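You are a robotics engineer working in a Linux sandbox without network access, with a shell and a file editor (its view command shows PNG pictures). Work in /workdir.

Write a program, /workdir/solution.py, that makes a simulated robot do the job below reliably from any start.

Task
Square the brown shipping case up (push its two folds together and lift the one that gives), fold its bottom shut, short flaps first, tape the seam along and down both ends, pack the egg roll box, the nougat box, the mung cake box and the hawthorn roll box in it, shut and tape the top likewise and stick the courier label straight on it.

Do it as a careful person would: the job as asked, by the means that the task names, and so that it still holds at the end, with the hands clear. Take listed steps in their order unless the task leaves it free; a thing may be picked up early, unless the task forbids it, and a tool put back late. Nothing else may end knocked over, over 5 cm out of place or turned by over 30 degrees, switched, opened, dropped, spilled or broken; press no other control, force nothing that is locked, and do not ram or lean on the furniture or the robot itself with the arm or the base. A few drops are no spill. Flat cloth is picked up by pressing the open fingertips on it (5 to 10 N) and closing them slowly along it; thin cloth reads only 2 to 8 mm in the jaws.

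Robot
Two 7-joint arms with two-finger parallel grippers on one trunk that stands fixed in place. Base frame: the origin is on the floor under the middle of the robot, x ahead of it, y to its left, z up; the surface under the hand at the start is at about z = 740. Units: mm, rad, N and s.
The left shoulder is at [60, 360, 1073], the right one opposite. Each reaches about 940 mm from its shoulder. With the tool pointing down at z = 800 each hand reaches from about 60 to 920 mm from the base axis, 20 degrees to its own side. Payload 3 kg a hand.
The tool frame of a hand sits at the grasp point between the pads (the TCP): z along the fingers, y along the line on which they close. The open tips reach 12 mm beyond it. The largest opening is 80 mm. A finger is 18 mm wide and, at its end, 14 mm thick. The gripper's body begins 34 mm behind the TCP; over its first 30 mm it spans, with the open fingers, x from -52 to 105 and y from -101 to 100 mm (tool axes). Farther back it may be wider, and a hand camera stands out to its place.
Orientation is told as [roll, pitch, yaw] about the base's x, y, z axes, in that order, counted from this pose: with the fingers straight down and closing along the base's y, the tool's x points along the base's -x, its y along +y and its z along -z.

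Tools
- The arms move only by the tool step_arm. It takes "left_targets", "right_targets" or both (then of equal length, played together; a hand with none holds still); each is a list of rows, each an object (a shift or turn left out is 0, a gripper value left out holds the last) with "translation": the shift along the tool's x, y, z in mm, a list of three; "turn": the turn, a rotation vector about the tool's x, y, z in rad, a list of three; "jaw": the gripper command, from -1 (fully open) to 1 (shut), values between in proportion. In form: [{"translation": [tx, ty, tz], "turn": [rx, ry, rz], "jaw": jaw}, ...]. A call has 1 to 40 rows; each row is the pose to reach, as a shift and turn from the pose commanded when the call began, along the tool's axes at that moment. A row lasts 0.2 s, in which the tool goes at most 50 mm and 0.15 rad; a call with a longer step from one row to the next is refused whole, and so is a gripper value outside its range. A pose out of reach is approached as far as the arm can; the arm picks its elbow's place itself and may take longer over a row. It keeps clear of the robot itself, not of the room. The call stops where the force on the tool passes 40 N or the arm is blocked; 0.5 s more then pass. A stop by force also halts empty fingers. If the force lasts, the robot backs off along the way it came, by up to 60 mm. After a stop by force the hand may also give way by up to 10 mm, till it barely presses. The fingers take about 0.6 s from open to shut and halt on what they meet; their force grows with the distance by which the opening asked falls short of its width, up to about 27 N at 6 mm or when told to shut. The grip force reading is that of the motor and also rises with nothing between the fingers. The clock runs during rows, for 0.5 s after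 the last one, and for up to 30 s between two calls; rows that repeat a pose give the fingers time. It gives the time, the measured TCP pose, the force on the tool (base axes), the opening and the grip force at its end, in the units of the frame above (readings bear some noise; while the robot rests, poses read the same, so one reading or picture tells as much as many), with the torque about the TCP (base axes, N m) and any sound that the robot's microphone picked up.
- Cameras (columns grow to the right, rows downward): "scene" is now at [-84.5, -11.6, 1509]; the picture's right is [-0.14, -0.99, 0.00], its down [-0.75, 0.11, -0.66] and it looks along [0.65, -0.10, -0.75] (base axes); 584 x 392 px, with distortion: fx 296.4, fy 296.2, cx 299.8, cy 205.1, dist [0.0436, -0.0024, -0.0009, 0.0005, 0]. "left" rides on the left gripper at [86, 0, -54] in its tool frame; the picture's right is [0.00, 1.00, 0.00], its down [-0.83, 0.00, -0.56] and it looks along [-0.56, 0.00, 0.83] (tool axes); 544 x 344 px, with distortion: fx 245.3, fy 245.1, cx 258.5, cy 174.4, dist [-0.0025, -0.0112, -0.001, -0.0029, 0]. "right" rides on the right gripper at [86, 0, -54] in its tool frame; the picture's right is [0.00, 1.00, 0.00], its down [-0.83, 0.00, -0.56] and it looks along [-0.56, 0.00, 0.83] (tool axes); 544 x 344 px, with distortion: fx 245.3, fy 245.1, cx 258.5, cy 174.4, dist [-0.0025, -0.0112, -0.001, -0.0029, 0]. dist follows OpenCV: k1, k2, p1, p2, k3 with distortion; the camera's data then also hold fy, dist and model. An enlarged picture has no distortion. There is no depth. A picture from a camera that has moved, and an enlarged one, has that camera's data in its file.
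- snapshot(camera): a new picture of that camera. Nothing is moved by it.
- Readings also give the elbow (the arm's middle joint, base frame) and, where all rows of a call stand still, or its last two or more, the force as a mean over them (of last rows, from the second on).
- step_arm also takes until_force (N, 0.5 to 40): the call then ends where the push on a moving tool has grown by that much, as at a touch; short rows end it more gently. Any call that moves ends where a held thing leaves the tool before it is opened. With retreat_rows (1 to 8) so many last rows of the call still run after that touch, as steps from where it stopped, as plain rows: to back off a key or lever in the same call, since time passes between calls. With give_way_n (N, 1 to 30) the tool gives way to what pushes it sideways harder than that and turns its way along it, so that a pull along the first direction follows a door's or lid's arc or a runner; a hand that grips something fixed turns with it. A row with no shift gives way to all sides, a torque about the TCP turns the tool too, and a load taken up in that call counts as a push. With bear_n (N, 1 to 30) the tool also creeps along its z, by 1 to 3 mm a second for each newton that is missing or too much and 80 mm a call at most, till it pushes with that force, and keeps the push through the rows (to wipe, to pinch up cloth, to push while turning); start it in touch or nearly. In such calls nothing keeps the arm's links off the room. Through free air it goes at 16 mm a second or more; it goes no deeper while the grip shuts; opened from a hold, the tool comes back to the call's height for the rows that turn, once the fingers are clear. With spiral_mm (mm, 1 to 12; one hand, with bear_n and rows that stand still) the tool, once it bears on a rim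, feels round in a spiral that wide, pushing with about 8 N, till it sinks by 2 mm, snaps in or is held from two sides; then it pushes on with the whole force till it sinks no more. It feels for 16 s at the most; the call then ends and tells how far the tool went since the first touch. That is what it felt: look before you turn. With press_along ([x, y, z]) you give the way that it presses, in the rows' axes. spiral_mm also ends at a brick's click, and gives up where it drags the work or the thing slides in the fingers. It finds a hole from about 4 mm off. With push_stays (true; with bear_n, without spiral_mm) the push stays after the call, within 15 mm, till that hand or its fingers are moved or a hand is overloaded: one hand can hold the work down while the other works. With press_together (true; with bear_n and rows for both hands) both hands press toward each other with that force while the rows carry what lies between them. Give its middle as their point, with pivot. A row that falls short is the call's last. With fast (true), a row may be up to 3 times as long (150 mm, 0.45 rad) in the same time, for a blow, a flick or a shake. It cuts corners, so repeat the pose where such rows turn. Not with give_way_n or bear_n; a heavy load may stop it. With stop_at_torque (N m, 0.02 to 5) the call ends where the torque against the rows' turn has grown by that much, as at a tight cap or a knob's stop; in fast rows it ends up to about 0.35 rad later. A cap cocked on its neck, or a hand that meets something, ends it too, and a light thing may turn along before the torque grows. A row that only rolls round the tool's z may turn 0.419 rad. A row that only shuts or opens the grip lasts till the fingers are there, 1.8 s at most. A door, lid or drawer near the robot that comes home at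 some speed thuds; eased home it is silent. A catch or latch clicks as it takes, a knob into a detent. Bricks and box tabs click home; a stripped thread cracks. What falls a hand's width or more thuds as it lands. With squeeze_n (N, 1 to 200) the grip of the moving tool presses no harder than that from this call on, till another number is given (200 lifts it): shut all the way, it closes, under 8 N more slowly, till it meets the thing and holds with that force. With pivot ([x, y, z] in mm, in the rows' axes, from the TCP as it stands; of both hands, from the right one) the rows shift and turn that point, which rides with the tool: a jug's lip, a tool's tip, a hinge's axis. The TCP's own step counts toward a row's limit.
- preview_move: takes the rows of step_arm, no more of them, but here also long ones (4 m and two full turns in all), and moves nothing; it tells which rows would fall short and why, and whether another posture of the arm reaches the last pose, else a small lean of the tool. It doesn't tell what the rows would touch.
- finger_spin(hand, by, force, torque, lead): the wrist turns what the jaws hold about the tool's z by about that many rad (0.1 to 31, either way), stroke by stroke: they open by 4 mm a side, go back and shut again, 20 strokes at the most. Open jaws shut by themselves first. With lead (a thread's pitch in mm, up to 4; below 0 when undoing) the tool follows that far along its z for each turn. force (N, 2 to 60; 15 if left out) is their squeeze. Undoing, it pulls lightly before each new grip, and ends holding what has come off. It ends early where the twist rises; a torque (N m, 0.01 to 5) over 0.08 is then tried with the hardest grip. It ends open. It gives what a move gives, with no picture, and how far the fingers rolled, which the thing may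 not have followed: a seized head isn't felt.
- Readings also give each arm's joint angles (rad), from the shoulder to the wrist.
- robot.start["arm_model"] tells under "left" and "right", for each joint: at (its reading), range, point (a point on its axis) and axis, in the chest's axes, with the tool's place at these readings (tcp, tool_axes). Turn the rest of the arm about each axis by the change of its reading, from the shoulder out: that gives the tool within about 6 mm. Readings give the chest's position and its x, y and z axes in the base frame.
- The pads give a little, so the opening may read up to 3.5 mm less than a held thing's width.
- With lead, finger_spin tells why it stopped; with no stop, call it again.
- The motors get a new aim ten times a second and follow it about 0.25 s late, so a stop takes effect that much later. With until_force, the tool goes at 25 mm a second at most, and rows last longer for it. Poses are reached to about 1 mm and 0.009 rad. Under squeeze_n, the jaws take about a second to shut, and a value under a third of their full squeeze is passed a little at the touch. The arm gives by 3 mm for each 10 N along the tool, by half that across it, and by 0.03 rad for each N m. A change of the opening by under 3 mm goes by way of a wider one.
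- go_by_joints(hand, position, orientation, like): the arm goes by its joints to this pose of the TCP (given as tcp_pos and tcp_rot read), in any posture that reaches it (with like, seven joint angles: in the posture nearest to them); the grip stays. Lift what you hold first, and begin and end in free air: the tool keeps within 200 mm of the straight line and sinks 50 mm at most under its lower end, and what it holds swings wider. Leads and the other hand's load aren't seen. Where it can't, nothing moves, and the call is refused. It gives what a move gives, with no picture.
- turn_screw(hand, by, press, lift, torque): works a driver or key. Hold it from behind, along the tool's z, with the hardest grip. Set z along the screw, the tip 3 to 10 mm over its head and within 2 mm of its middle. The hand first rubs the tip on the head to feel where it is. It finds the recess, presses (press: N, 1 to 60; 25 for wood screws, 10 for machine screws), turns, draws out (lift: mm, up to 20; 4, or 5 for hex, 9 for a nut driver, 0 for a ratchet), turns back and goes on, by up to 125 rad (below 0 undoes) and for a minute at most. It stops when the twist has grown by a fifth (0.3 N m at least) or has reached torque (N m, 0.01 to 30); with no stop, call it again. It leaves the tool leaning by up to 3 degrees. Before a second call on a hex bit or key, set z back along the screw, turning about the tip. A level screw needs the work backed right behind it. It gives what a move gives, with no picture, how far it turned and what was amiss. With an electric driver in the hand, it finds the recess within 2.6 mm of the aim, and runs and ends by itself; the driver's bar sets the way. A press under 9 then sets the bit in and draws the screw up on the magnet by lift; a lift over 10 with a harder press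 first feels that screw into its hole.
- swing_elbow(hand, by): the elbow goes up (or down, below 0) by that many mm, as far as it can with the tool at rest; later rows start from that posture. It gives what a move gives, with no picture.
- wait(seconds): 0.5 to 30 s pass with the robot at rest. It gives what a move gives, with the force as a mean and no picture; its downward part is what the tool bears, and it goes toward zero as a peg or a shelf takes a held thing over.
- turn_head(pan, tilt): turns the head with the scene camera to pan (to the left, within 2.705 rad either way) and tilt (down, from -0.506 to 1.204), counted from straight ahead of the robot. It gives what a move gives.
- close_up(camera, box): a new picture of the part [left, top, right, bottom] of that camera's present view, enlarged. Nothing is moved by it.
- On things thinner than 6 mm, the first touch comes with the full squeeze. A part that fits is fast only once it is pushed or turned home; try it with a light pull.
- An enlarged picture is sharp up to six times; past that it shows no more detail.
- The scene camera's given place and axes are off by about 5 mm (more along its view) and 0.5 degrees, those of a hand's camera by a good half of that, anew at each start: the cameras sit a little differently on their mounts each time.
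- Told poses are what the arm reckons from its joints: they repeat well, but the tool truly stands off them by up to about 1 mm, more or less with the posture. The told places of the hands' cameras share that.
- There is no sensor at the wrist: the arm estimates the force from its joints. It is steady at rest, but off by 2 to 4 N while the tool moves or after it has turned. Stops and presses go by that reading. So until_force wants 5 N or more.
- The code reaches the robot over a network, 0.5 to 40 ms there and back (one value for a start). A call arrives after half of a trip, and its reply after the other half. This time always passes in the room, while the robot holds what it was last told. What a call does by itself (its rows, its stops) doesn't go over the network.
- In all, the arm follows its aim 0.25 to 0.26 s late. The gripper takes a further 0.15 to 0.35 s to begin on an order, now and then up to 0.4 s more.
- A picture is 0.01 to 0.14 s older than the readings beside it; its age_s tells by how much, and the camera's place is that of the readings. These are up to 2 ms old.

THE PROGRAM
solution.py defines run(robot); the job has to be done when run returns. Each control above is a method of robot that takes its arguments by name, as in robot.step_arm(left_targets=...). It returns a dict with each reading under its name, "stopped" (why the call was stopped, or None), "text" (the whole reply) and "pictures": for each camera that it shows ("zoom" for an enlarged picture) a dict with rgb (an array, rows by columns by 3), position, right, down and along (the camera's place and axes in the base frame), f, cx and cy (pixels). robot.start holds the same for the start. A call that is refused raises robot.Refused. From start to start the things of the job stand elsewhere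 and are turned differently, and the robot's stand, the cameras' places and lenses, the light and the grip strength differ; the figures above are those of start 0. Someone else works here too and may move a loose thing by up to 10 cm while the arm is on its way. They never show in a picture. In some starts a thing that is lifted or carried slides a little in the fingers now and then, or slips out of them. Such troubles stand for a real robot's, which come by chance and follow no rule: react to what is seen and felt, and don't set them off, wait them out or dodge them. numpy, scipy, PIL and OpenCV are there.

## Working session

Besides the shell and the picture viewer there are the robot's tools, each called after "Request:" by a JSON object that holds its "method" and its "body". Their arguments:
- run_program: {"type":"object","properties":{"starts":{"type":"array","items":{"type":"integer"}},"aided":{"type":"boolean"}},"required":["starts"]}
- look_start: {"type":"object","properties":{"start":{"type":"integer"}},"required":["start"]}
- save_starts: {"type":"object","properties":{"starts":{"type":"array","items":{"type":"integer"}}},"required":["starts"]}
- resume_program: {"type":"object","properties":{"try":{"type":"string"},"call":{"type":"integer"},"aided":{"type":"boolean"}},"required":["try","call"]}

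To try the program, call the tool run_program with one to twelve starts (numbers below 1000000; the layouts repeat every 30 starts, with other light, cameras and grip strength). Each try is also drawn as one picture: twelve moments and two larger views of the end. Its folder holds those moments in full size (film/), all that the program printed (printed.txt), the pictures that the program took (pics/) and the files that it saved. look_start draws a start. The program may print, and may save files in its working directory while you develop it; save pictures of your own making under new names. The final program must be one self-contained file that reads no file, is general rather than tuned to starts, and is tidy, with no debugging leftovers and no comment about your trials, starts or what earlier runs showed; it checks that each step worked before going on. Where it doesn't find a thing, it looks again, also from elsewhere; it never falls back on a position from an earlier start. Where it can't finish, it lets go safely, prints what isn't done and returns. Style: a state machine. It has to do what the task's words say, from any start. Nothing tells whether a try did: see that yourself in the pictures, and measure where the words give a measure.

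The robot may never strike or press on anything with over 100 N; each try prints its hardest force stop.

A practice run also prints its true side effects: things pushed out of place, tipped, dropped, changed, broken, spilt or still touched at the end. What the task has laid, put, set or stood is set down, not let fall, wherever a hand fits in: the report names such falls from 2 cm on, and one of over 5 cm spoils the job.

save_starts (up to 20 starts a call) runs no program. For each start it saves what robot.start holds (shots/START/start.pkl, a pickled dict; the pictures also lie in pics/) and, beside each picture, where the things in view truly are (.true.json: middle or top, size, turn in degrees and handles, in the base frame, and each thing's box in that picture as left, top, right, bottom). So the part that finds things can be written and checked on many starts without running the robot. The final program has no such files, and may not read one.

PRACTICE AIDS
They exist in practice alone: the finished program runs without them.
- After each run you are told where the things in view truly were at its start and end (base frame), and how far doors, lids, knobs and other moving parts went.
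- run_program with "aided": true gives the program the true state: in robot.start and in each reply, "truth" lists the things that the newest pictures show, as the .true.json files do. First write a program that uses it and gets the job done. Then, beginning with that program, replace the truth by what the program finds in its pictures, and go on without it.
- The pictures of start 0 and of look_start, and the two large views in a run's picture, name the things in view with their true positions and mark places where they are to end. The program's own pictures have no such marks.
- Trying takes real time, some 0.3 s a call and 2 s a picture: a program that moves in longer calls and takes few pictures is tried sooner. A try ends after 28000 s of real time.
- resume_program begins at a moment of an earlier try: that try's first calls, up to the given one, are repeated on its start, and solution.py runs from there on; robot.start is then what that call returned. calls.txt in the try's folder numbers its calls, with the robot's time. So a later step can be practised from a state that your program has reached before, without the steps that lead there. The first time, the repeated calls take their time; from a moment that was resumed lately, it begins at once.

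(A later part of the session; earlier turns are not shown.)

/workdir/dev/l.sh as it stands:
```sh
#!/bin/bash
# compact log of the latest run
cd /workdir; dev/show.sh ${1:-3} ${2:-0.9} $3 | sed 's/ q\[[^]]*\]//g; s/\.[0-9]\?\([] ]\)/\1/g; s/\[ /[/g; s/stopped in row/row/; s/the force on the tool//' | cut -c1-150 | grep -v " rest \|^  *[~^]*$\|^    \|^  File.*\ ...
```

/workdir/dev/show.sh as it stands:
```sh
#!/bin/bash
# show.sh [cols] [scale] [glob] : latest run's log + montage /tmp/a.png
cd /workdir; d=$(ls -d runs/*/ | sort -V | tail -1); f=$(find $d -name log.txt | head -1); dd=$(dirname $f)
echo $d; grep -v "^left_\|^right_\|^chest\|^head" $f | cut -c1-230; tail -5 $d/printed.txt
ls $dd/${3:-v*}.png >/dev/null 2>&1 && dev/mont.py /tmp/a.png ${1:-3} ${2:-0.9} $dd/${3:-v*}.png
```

```bash
cd /workdir && dev/l.sh 3 0.8 | cut -c1-125 | tail -n +14
```

```text
227 tape R[587 4 1102] F[0 5 -6] g22 Tb-250 g21 
228 tape R[572 -19 974] F[0 5 -4] g22 Tb-149 g21 
229 tape R[568 -24 974] F[0 4 -4] g22 Tb-229 g21 
230 tape R[568 -25 974] F[-0 3 -4] g22 Tb-191 g21 
231 tape R[567 -27 974] F[0 4 -3] g22 Tb-219 g21 
232 tape R[567 -28 974] F[1 5 -4] g22 Tb75 g21 
233 tape R[565 -29 974] F[1 8 -5] g22 Tb239 g21 
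234 tape R[565 -30 974] F[1 8 -4] g22 Tb387 g21 
235 tape R[564 -31 974] F[2 8 -4] g22 Tb601 g22 rip
236 tape R[564 -31 1022] F[1 7 -5] g22 Tb505 g22 rip
237 tape R[537 -78 1044] F[1 4 -4] g22 Tb-200 g21 
238 tape R[537 -77 1042] F[-0 4 -4] g22 Tb-230 g21 
239 tape R[536 -77 1042 ] F[0 5 -5] g22 Tb-267 g21 
240 tape R[537 -77 1040] F[0 4 -5] g22 Tb-266 g21 
241 tape R[537 -77 1039] F[-0 5 -3] g22 Tb-279 g21 
242 tape R[536 -77 1039] F[-1 4 2] g22 Tb-250 g21 rip
243 tape R[536 -77 1039] F[-1 4 2] g22 Tb-252 g21 
244 tape R[537 -77 1039] F[-2 4 4] g22 Tb-362 g21 
245 tape R[508 -124 1039] F[1 5 7] g22 Tb32 g21 rip, rip
246 tape L[426 -140 861] F[1 0 3] g80 Tb-134 g21 
247 tape L[427 -139 859] F[-1 2 14] g80 Tb-131 g21 
248 tape R[485 -163 1039] F[1 6 7] g22 Tb-55 g21 rip, rip
249 tape R[432 -252 1039] F[1 6 8] g22 Tb-48 g21 rip, rip, rip
250 tape R[349 -389 953] F[-1 2 -3] g22 Tb-281 g22 
251 tape R[351 -386 953] F[-2 -0 -4] g22 Tb-563 g22 
252 tape R[352 -385 952] F[-2 -2 -2] g22 Tb-851 g22 rip
253 tape R[352 -385 913] F[-3 -1 -3] g22 Tb-863 g22 rip, snap, rip
254 tape R[361 -370 930] F[-1 -0 -4] g22 Tb-593 g22 
255 tape R[368 -357 942] F[-1 0 -4] g22 Tb-501 g22 
256 tape R[376 -345 951] F[-1 1 -4] g22 Tb-451 g22 snap
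257 tape L[324 -79 953] F[0 -0 1] g80 R[373 -352 1060] F[0 2 -3] g22 Tb-362 g22 
260 tape R[455 -634 1019] F[0 1 -6] g22 Tb-317 g21 
261 put_gun R[456 -633 789] F[1 -0 -5] g22 
262 put_gun R[456 -634 770 ] F[1 -0 -4] g22 
263 put_gun R[456 -634 768] F[0 -1 -2] g60 
264 put_gun R[456 -634 918 ] F[1 1 -2] g60 
== end at call 266
267 SHOT end [553.0, -201.0, 792] -121 90 btf=90 bw=92 ftf=90 ltf=90 rtf=90 rw=88
12:14:35
```

```bash
cd /workdir && ls && wc -l src/* dev/*.py
```

```text
dev
pics
runs
shots
solution.py
src
start0
   228 src/a_base.py
    40 src/b_things.py
    86 src/d_moves.py
   376 src/e_job.py
    34 dev/close_v1.py
    33 dev/e1.py
    20 dev/e10.py
    18 dev/e11.py
    17 dev/e12.py
    15 dev/e13.py
    22 dev/e14.py
    18 dev/e15.py
    21 dev/e16.py
    27 dev/e17.py
    43 dev/e18.py
     6 dev/e19.py
    39 dev/e2.py
    13 dev/e2b.py
    18 dev/e3.py
    15 dev/e4.py
    33 dev/e5.py
    15 dev/e6.py
    34 dev/e7.py
    18 dev/e8.py
    12 dev/e9.py
    78 dev/harness.py
    11 dev/k1.py
    20 dev/k2.py
    15 dev/k3.py
    19 dev/k4.py
    52 dev/kin.py
    22 dev/lay.py
   167 dev/lib.py
    13 dev/lib0.py
    14 dev/mont.py
    24 dev/roll_v1.py
    33 dev/roll_v2.py
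    39 dev/square_v1.py
    18 dev/tape_v1.py
    26 dev/vis.py
    21 dev/x1.py
     7 dev/x2.py
    12 dev/x3.py
     1 dev/x4.py
  1793 total
```

```bash
cd /workdir && cat src/a_base.py src/b_things.py
```

```text
"""Squares a flat shipping case, shuts and tapes its bottom, packs four boxes, shuts and tapes its top and labels it.

Lengths are in mm, angles in degrees, forces in N; places are in the robot's base frame.
A pose is (TCP position, tool axes) or (TCP position, tool axes, jaw opening); None keeps a part as it is.
"""
import warnings

import cv2
import numpy as np
from scipy.optimize import least_squares
from scipy.spatial.transform import Rotation

UP = np.array([0.0, 0.0, 1.0])
FINGERS_DOWN = np.diag([-1.0, 1.0, -1.0])
HANDS = ("left", "right")
SIDE = {"left": -1, "right": 1}
TABLE = 740.0


class Setback(Exception):
    """A step did not go as it should."""


# ---------------------------------------------------------------- geometry

def cos(angle):
    return np.cos(np.radians(angle))


def sin(angle):
    return np.sin(np.radians(angle))


def unit(v):
    return np.asarray(v, float) / np.linalg.norm(v)


def heading(angle):
    return np.array([cos(angle), sin(angle), 0.0])


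def bearing(v):
    return np.degrees(np.arctan2(v[1], v[0]))


def wrap(angle, period=360.0):
    return (angle + period / 2) % period - period / 2


def turn(axis, angle):
    return Rotation.from_rotvec(unit(axis) * np.radians(angle)).as_matrix()


def at_height(p, z):
    return np.array([p[0], p[1], z], float)


def tool_axes(fingers, camera):
    """Tool axes with the fingers along one direction and the camera on the side of the other."""
    z = unit(fingers)
    x = unit(camera - z * (camera @ z))
    return np.c_[x, np.cross(z, x), z]


def leaning(towards, angle):
    """Direction of fingers that point down while the wrist leans towards a level direction."""
    return -UP * cos(angle) - towards * sin(angle)


def looking(eye, target, top):
    """Pose that puts the hand's camera at eye, looking at target, with top at the picture's top."""
    along = unit(np.asarray(target, float) - eye)
    right = unit(np.cross(along, top))
    mount = np.c_[[0, 1, 0], [-0.827, 0, -0.562], [-0.562, 0, 0.827]]
    axes = Rotation.from_matrix(np.c_[right, np.cross(along, right), along] @ mount.T).as_matrix()
    return eye - axes @ [86, 0, -54], axes


def lean_and_yaw(axes, lowest_yaw):
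    """Splits tool axes into a lean (rotation vector) and a yaw within one turn above lowest_yaw."""
    normal = np.cross(-UP, axes[:, 2])
    size = np.linalg.norm(normal)
    lean = normal / max(size, 1e-9) * np.arctan2(size, -axes[2, 2])
    camera = Rotation.from_rotvec(-lean).apply(axes[:, 0])
    return np.r_[lean, np.radians((bearing(-camera) - lowest_yaw) % 360 + lowest_yaw)]


def from_lean_and_yaw(w):
    return (Rotation.from_rotvec(w[:3]) * Rotation.from_rotvec(UP * w[3])).as_matrix() @ FINGERS_DOWN


# ---------------------------------------------------------------- arms

class Arms:
    """Moves the hands through poses in the base frame and keeps track of what was last commanded."""

    REST = {"left": ([420.0, 340.0, 1040.0], [0.0, -0.5, 0.0, 2.7, 0.0, 1.0, 0.0]),
            "right": ([430.0, -480.0, 1040.0], [-0.3, -0.4, 0.0, 2.6, 0.0, 1.0, -0.3])}
    LOWEST_YAW = {"left": -270, "right": -110}

    def __init__(self, robot):
        self.robot = robot
        self.reading = robot.start
        self.aim = {hand: self.pose(hand) for hand in HANDS}
        self.sounds = []

    def pose(self, hand):
        axes = Rotation.from_euler("xyz", self.reading[hand + "_tcp_rot"]).as_matrix() @ FINGERS_DOWN
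        return np.array(self.reading[hand + "_tcp_pos"], float), axes

    def force(self, hand):
        return np.array(self.reading.get(hand + "_mean force") or self.reading[hand + "_force"], float)

    def torque(self, hand):
        return np.array(self.reading[hand + "_torque"], float)

    def gap(self, hand):
        return self.reading[hand + "_finger_gap"]

    def call(self, control, **arguments):
        try:
            self.reading = getattr(self.robot, control)(**arguments)
        except self.robot.Refused as refusal:
            raise Setback(f"the robot refused a move ({refusal})") from None
        self.sounds += str(self.reading.get("heard") or "").replace(",", " ").split()
        return self.reading

    def swing(self, hand, pose, posture):
        """Goes to a pose by the joints, ending in the posture nearest to the given one."""
        with warnings.catch_warnings():
            warnings.simplefilter("ignore")
            angles = Rotation.from_matrix(pose[1] @ FINGERS_DOWN).as_euler("xyz")
        reply = self.call("go_by_joints", hand=hand, position=[float(v) for v in pose[0]],
                          orientation=angles.tolist(), like=list(posture))
        if reply["stopped"]:
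            self.aim[hand] = self.pose(hand)
            raise Setback(f"the {hand} arm was stopped ({reply['stopped']})")
        self.aim[hand] = np.array(pose[0], float), pose[1]

    def move(self, step=40.0, twist=7.5, hold=0, feel=None, **paths):
        """Takes the hands together through their poses in straight lines, step mm and twist degrees a row.

        With feel (N), the move ends at a touch; the result tells whether it did."""
        def line(start, end):
            rotation = Rotation.from_matrix(start[1].T @ end[1]).as_rotvec()
            count = max(np.linalg.norm(end[0] - start[0]) / step, np.degrees(np.linalg.norm(rotation)) / twist)
            return count, lambda k: start[1] @ Rotation.from_rotvec(rotation * k).as_matrix()

        rows = self._rows(paths, lambda hand: line)
        return self._play({hand: r + r[-1:] * hold for hand, r in rows.items()}, feel)

    def travel(self, hold=0, **paths):
        """Like move, at full speed, with each hand turning the way round that its wrist allows."""
        def way_of(hand):
            offset = self.aim[hand][0] - [60, -360 * SIDE[hand], 0]
            roll = np.degrees(self.reading[hand + "_joint angles"][6])
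            now = [lean_and_yaw(self.aim[hand][1], bearing(offset) - SIDE[hand] * roll - 180)]

            def line(start, end):
                before = now[0]
                after = before if end[1] is start[1] else lean_and_yaw(end[1], self.LOWEST_YAW[hand])
                now[0] = after
                angle = np.linalg.norm(after[:3] - before[:3]) + abs(after[3] - before[3])
                count = max(np.linalg.norm(end[0] - start[0]) / 42, angle / 0.135)
                return count, lambda k: from_lean_and_yaw(before + (after - before) * k)
            return line

        rows = self._rows(paths, way_of)
        self._play({hand: r + r[-1:] * hold for hand, r in rows.items()}, None)

    def _rows(self, paths, way_of):
        paths = {hand: path if isinstance(path, list) else [path] for hand, path in paths.items()}
        lines = {hand: way_of(hand) for hand in paths}
        now = {hand: self.aim[hand] for hand in paths}
        rows = {hand: [] for hand in paths}
        for i in range(max(map(len, paths.values()))):
            legs = {}
            for hand, path in paths.items():
                p, axes, gap = (*path[i], None)[:3] if i < len(path) else (None, None, None)
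                end = now[hand][0] if p is None else np.array(p, float), now[hand][1] if axes is None else axes
                legs[hand] = (now[hand][0], end[0], gap, *lines[hand](now[hand], end))
                now[hand] = end
            count = max(1, *(int(np.ceil(leg[3] - 1e-6)) for leg in legs.values()))
            for hand, (start, end, gap, _, axes_at) in legs.items():
                rows[hand] += [(start + (end - start) * k / count, axes_at(k / count), gap)
                               for k in range(1, count + 1)]
        return rows

    def _play(self, rows, feel):
        while any(rows.values()):
            count = min(40, *map(len, rows.values()))
            for hand in rows:
                for k in range(count):
                    if Rotation.from_matrix(self.aim[hand][1].T @ rows[hand][k][1]).magnitude() > 2.8:
                        count = k
                        break
            arguments = {"until_force": feel} if feel else {}
            for hand in rows:
                origin, own = self.aim[hand]
                arguments[hand + "_targets"] = [
                    {"translation": (own.T @ (p - origin)).tolist(),
                     "turn": Rotation.from_matrix(own.T @ axes).as_rotvec().tolist(),
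                     **({} if gap is None else {"jaw": float(1 - gap / 40)})}
                    for p, axes, gap in rows[hand][:count]]
            reply = self.call("step_arm", **arguments)
            short = "out of reach" in reply["text"]
            for hand in rows:
                self.aim[hand] = self.pose(hand) if reply["stopped"] or short else rows[hand][count - 1][:2]
                rows[hand] = rows[hand][count:]
            if reply["stopped"] and feel:
                return True
            if reply["stopped"] or short:
                raise Setback(f"a move was cut short ({reply['stopped'] or 'out of reach'})")
        return False

    def shifted(self, hand, by, gap=None):
        return self.aim[hand][0] + by, None, gap

    def grip(self, hand, gap):
        self.move(hold=6, **{hand: (None, None, gap)})
        return self.gap(hand)

    def rest(self, *hands):
        """Takes hands that are in free air up and back to their own sides."""
        self.travel(**{hand: [(at_height(self.aim[hand][0], max(self.aim[hand][0][2], 1000)), None),
                              (self.REST[hand][0], FINGERS_DOWN, 80)] for hand in hands})
        for hand in hands:
            self.swing(hand, (self.REST[hand][0], FINGERS_DOWN), self.REST[hand][1])


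# ---------------------------------------------------------------- the things of the job

class Place:
    """Where a thing lies: its middle on the table and the bearing of its long axis."""

    def __init__(self, middle, angle, **more):
        self.middle = at_height(middle, TABLE)
        self.angle = float(angle)
        self.along = heading(angle)
        self.across = np.cross(UP, self.along)
        self.__dict__.update(more)

    def point(self, along=0.0, across=0.0, height=0.0):
        return self.middle + along * self.along + across * self.across + height * UP

    def is_at(self, other, distance, angle):
        return np.linalg.norm(self.middle - other.middle) < distance and abs(wrap(self.angle - other.angle)) < angle


# The case: half lengths to the hinges of its flaps, and the heights of the long flaps' hinges.
CARD = 3.5
FLAP = 75.0
HALF_LONG, HALF_SHORT = 112.0, 77.0
RIM_BOTTOM_UP, RIM_UPRIGHT = 177.0, 103.7
SHORT_FLAP_DROP = 4.0

# Where the work is done: both arms reach these places in every posture that the job needs.
BLANK_SPOT = Place([470, -280], -90)
CASE_SPOT = Place([480, -160], -120)
GUN_SPOT = Place([535, -625], -12)

# The tape gun, from the middle of its roll, and its roller, from the place where it is held.
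GUN_GRIP = (-75.0, -25.5, 29.0)
ROLLER_REACH, ROLLER_LEAD, ROLLER_RADIUS = 179.0, 32.5, 12.0

# Boxes in the order of packing: height, place along the case, lean of the hand, height of what lies beneath.
BOXES = {"egg roll box": (38, -47, 22, 0), "hawthorn roll box": (36, 35, -16, 0),
         "nougat box": (30, -50, 18, 38), "mung cake box": (34, 35, -12, 36)}
```

```bash
cd /workdir && cat src/d_moves.py
```

```text
# ---------------------------------------------------------------- hand poses on the case

def clamp_poses(point, angle, roll, tilt, half):
    """Both hands' poses with the fingertips on the case's ends, half mm to either side of point.

    The cameras are rolled from straight up towards the far side, the wrists tilted towards the cameras."""
    along = heading(angle)
    camera = UP * cos(roll) + np.cross(UP, along) * sin(roll)
    corner = 8 * np.sign(tilt)
    poses = {}
    for hand in HANDS:
        inward = -SIDE[hand] * along
        axes = tool_axes(inward * cos(tilt) - camera * sin(tilt), camera)
        poses[hand] = point - inward * half + corner * camera - axes @ [corner, 0, 12], axes, 30
    return poses


def both(steps):
    """Turns a list of pairs of poses into a path for each hand."""
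    return {hand: [step[hand] for step in steps] for hand in HANDS}


def against_flap(hinge, out, angle, radius, axes, outline, clear=0.0, face=1):
    """TCP at which a finger just touches a flap, the first point of its outline being radius mm from the hinge.

    The flap's angle counts inward from upright; face is 1 for its outer face and -1 for its inner one."""
    along = UP * cos(angle) - out * sin(angle)
    normal = face * (out * cos(angle) + UP * sin(angle))
    points = np.vstack([np.linspace(p, q, 20) for p, q in zip(outline, outline[1:])]) @ axes.T
    offsets = points - points[0]
    depth = (offsets @ normal)[offsets @ along + radius <= FLAP].min()
    return hinge + along * radius + normal * (CARD / 2 + clear - depth) - points[0]


def spread_long(case, hand, angle, clear=0.0, above=0.0):
    """Pose with the fingertips on the inner face of the hand's long flap."""
    out = SIDE[hand] * case.across
    axes = tool_axes(leaning(out, 12), out)
    hinge = case.point(height=case.rim) + out * HALF_SHORT
    return against_flap(hinge, out, angle, 52, axes, [[8, 0, 12], [-8, 0, 12]], clear, -1) + above * UP, axes, 40


def fold_long(case, hand, angle, clear=0.0, above=0.0):
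    """Pose with the fingertips on the outer face of the hand's long flap."""
    shift, gap, tilt, radius = (45, 80, 25, 70) if hand == "left" else (-50, 40, 30, 58)
    out = SIDE[hand] * case.across
    axes = tool_axes(leaning(out, np.interp(angle, [-35, -8, 22], [0, 0.6 * tilt, tilt])), out)
    hinge = case.point(shift, height=case.rim) + out * HALF_SHORT
    outline = [[-8, 0, 12], [8, 0, 12], [-8, 0, 12], [-9, 0, 10], [-9, 0, -34]]
    p = against_flap(hinge, out, angle, np.interp(angle, [30, 80], [63, radius]), axes, outline, clear)
    return p + above * UP, axes, gap


def at_short(case, hand, angle, face, clear=0.0, above=0.0):
    """Pose with the inner finger on the hand's short flap."""
    out = SIDE[hand] * case.along
    axes = tool_axes(leaning(out, np.interp(angle, [0, 60], [0, 16])), SIDE[hand] * case.across)
    gap = 50 if face < 0 else np.interp(angle, [0, 60], [20, 80])
    pad, back = gap / 2, gap / 2 + 13
    outline = np.array([[0, pad, 12], [0, back, 12]] if face < 0 else
                       [[0, back, 12], [0, pad, 12], [0, back, 12], [0, back + 1, 0], [0, back + 12, -34]])
    outline[:, 1] *= np.sign(axes[:, 1] @ -out)
    hinge = case.point(height=case.rim - SHORT_FLAP_DROP) + out * HALF_LONG
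    p = against_flap(hinge, out, angle, np.interp(angle, [-20, 0], [56, 50]), axes, outline, clear, face)
    return p + above * UP, axes, gap


def hold_top(case, height, along, across, yaw=0.0, tilt=25.0):
    """Pose of the open left hand with the middle between its fingertips at a place over the shut flaps."""
    out = turn(UP, yaw) @ -case.across
    axes = tool_axes(leaning(out, tilt), out)
    return case.point(along, across, case.rim + CARD / 2 + height) - axes @ [8, 0, 12], axes, 80


def gun_pose(case, along, height, lean, reach=ROLLER_REACH):
    """Pose of the right hand with the gun's roller over the seam and its handle leaning ahead."""
    handle = UP * cos(lean) + case.along * sin(lean)
    behind = UP * sin(lean) - case.along * cos(lean)
    roller = case.point(along, 0, case.rim + CARD / 2 + height)
    return roller + reach * handle + ROLLER_LEAD * behind, tool_axes(-case.across, handle)


def gun_grip(gun, above=0.0):
    return gun.point(*GUN_GRIP) + above * UP, tool_axes(-UP, -gun.along)
```

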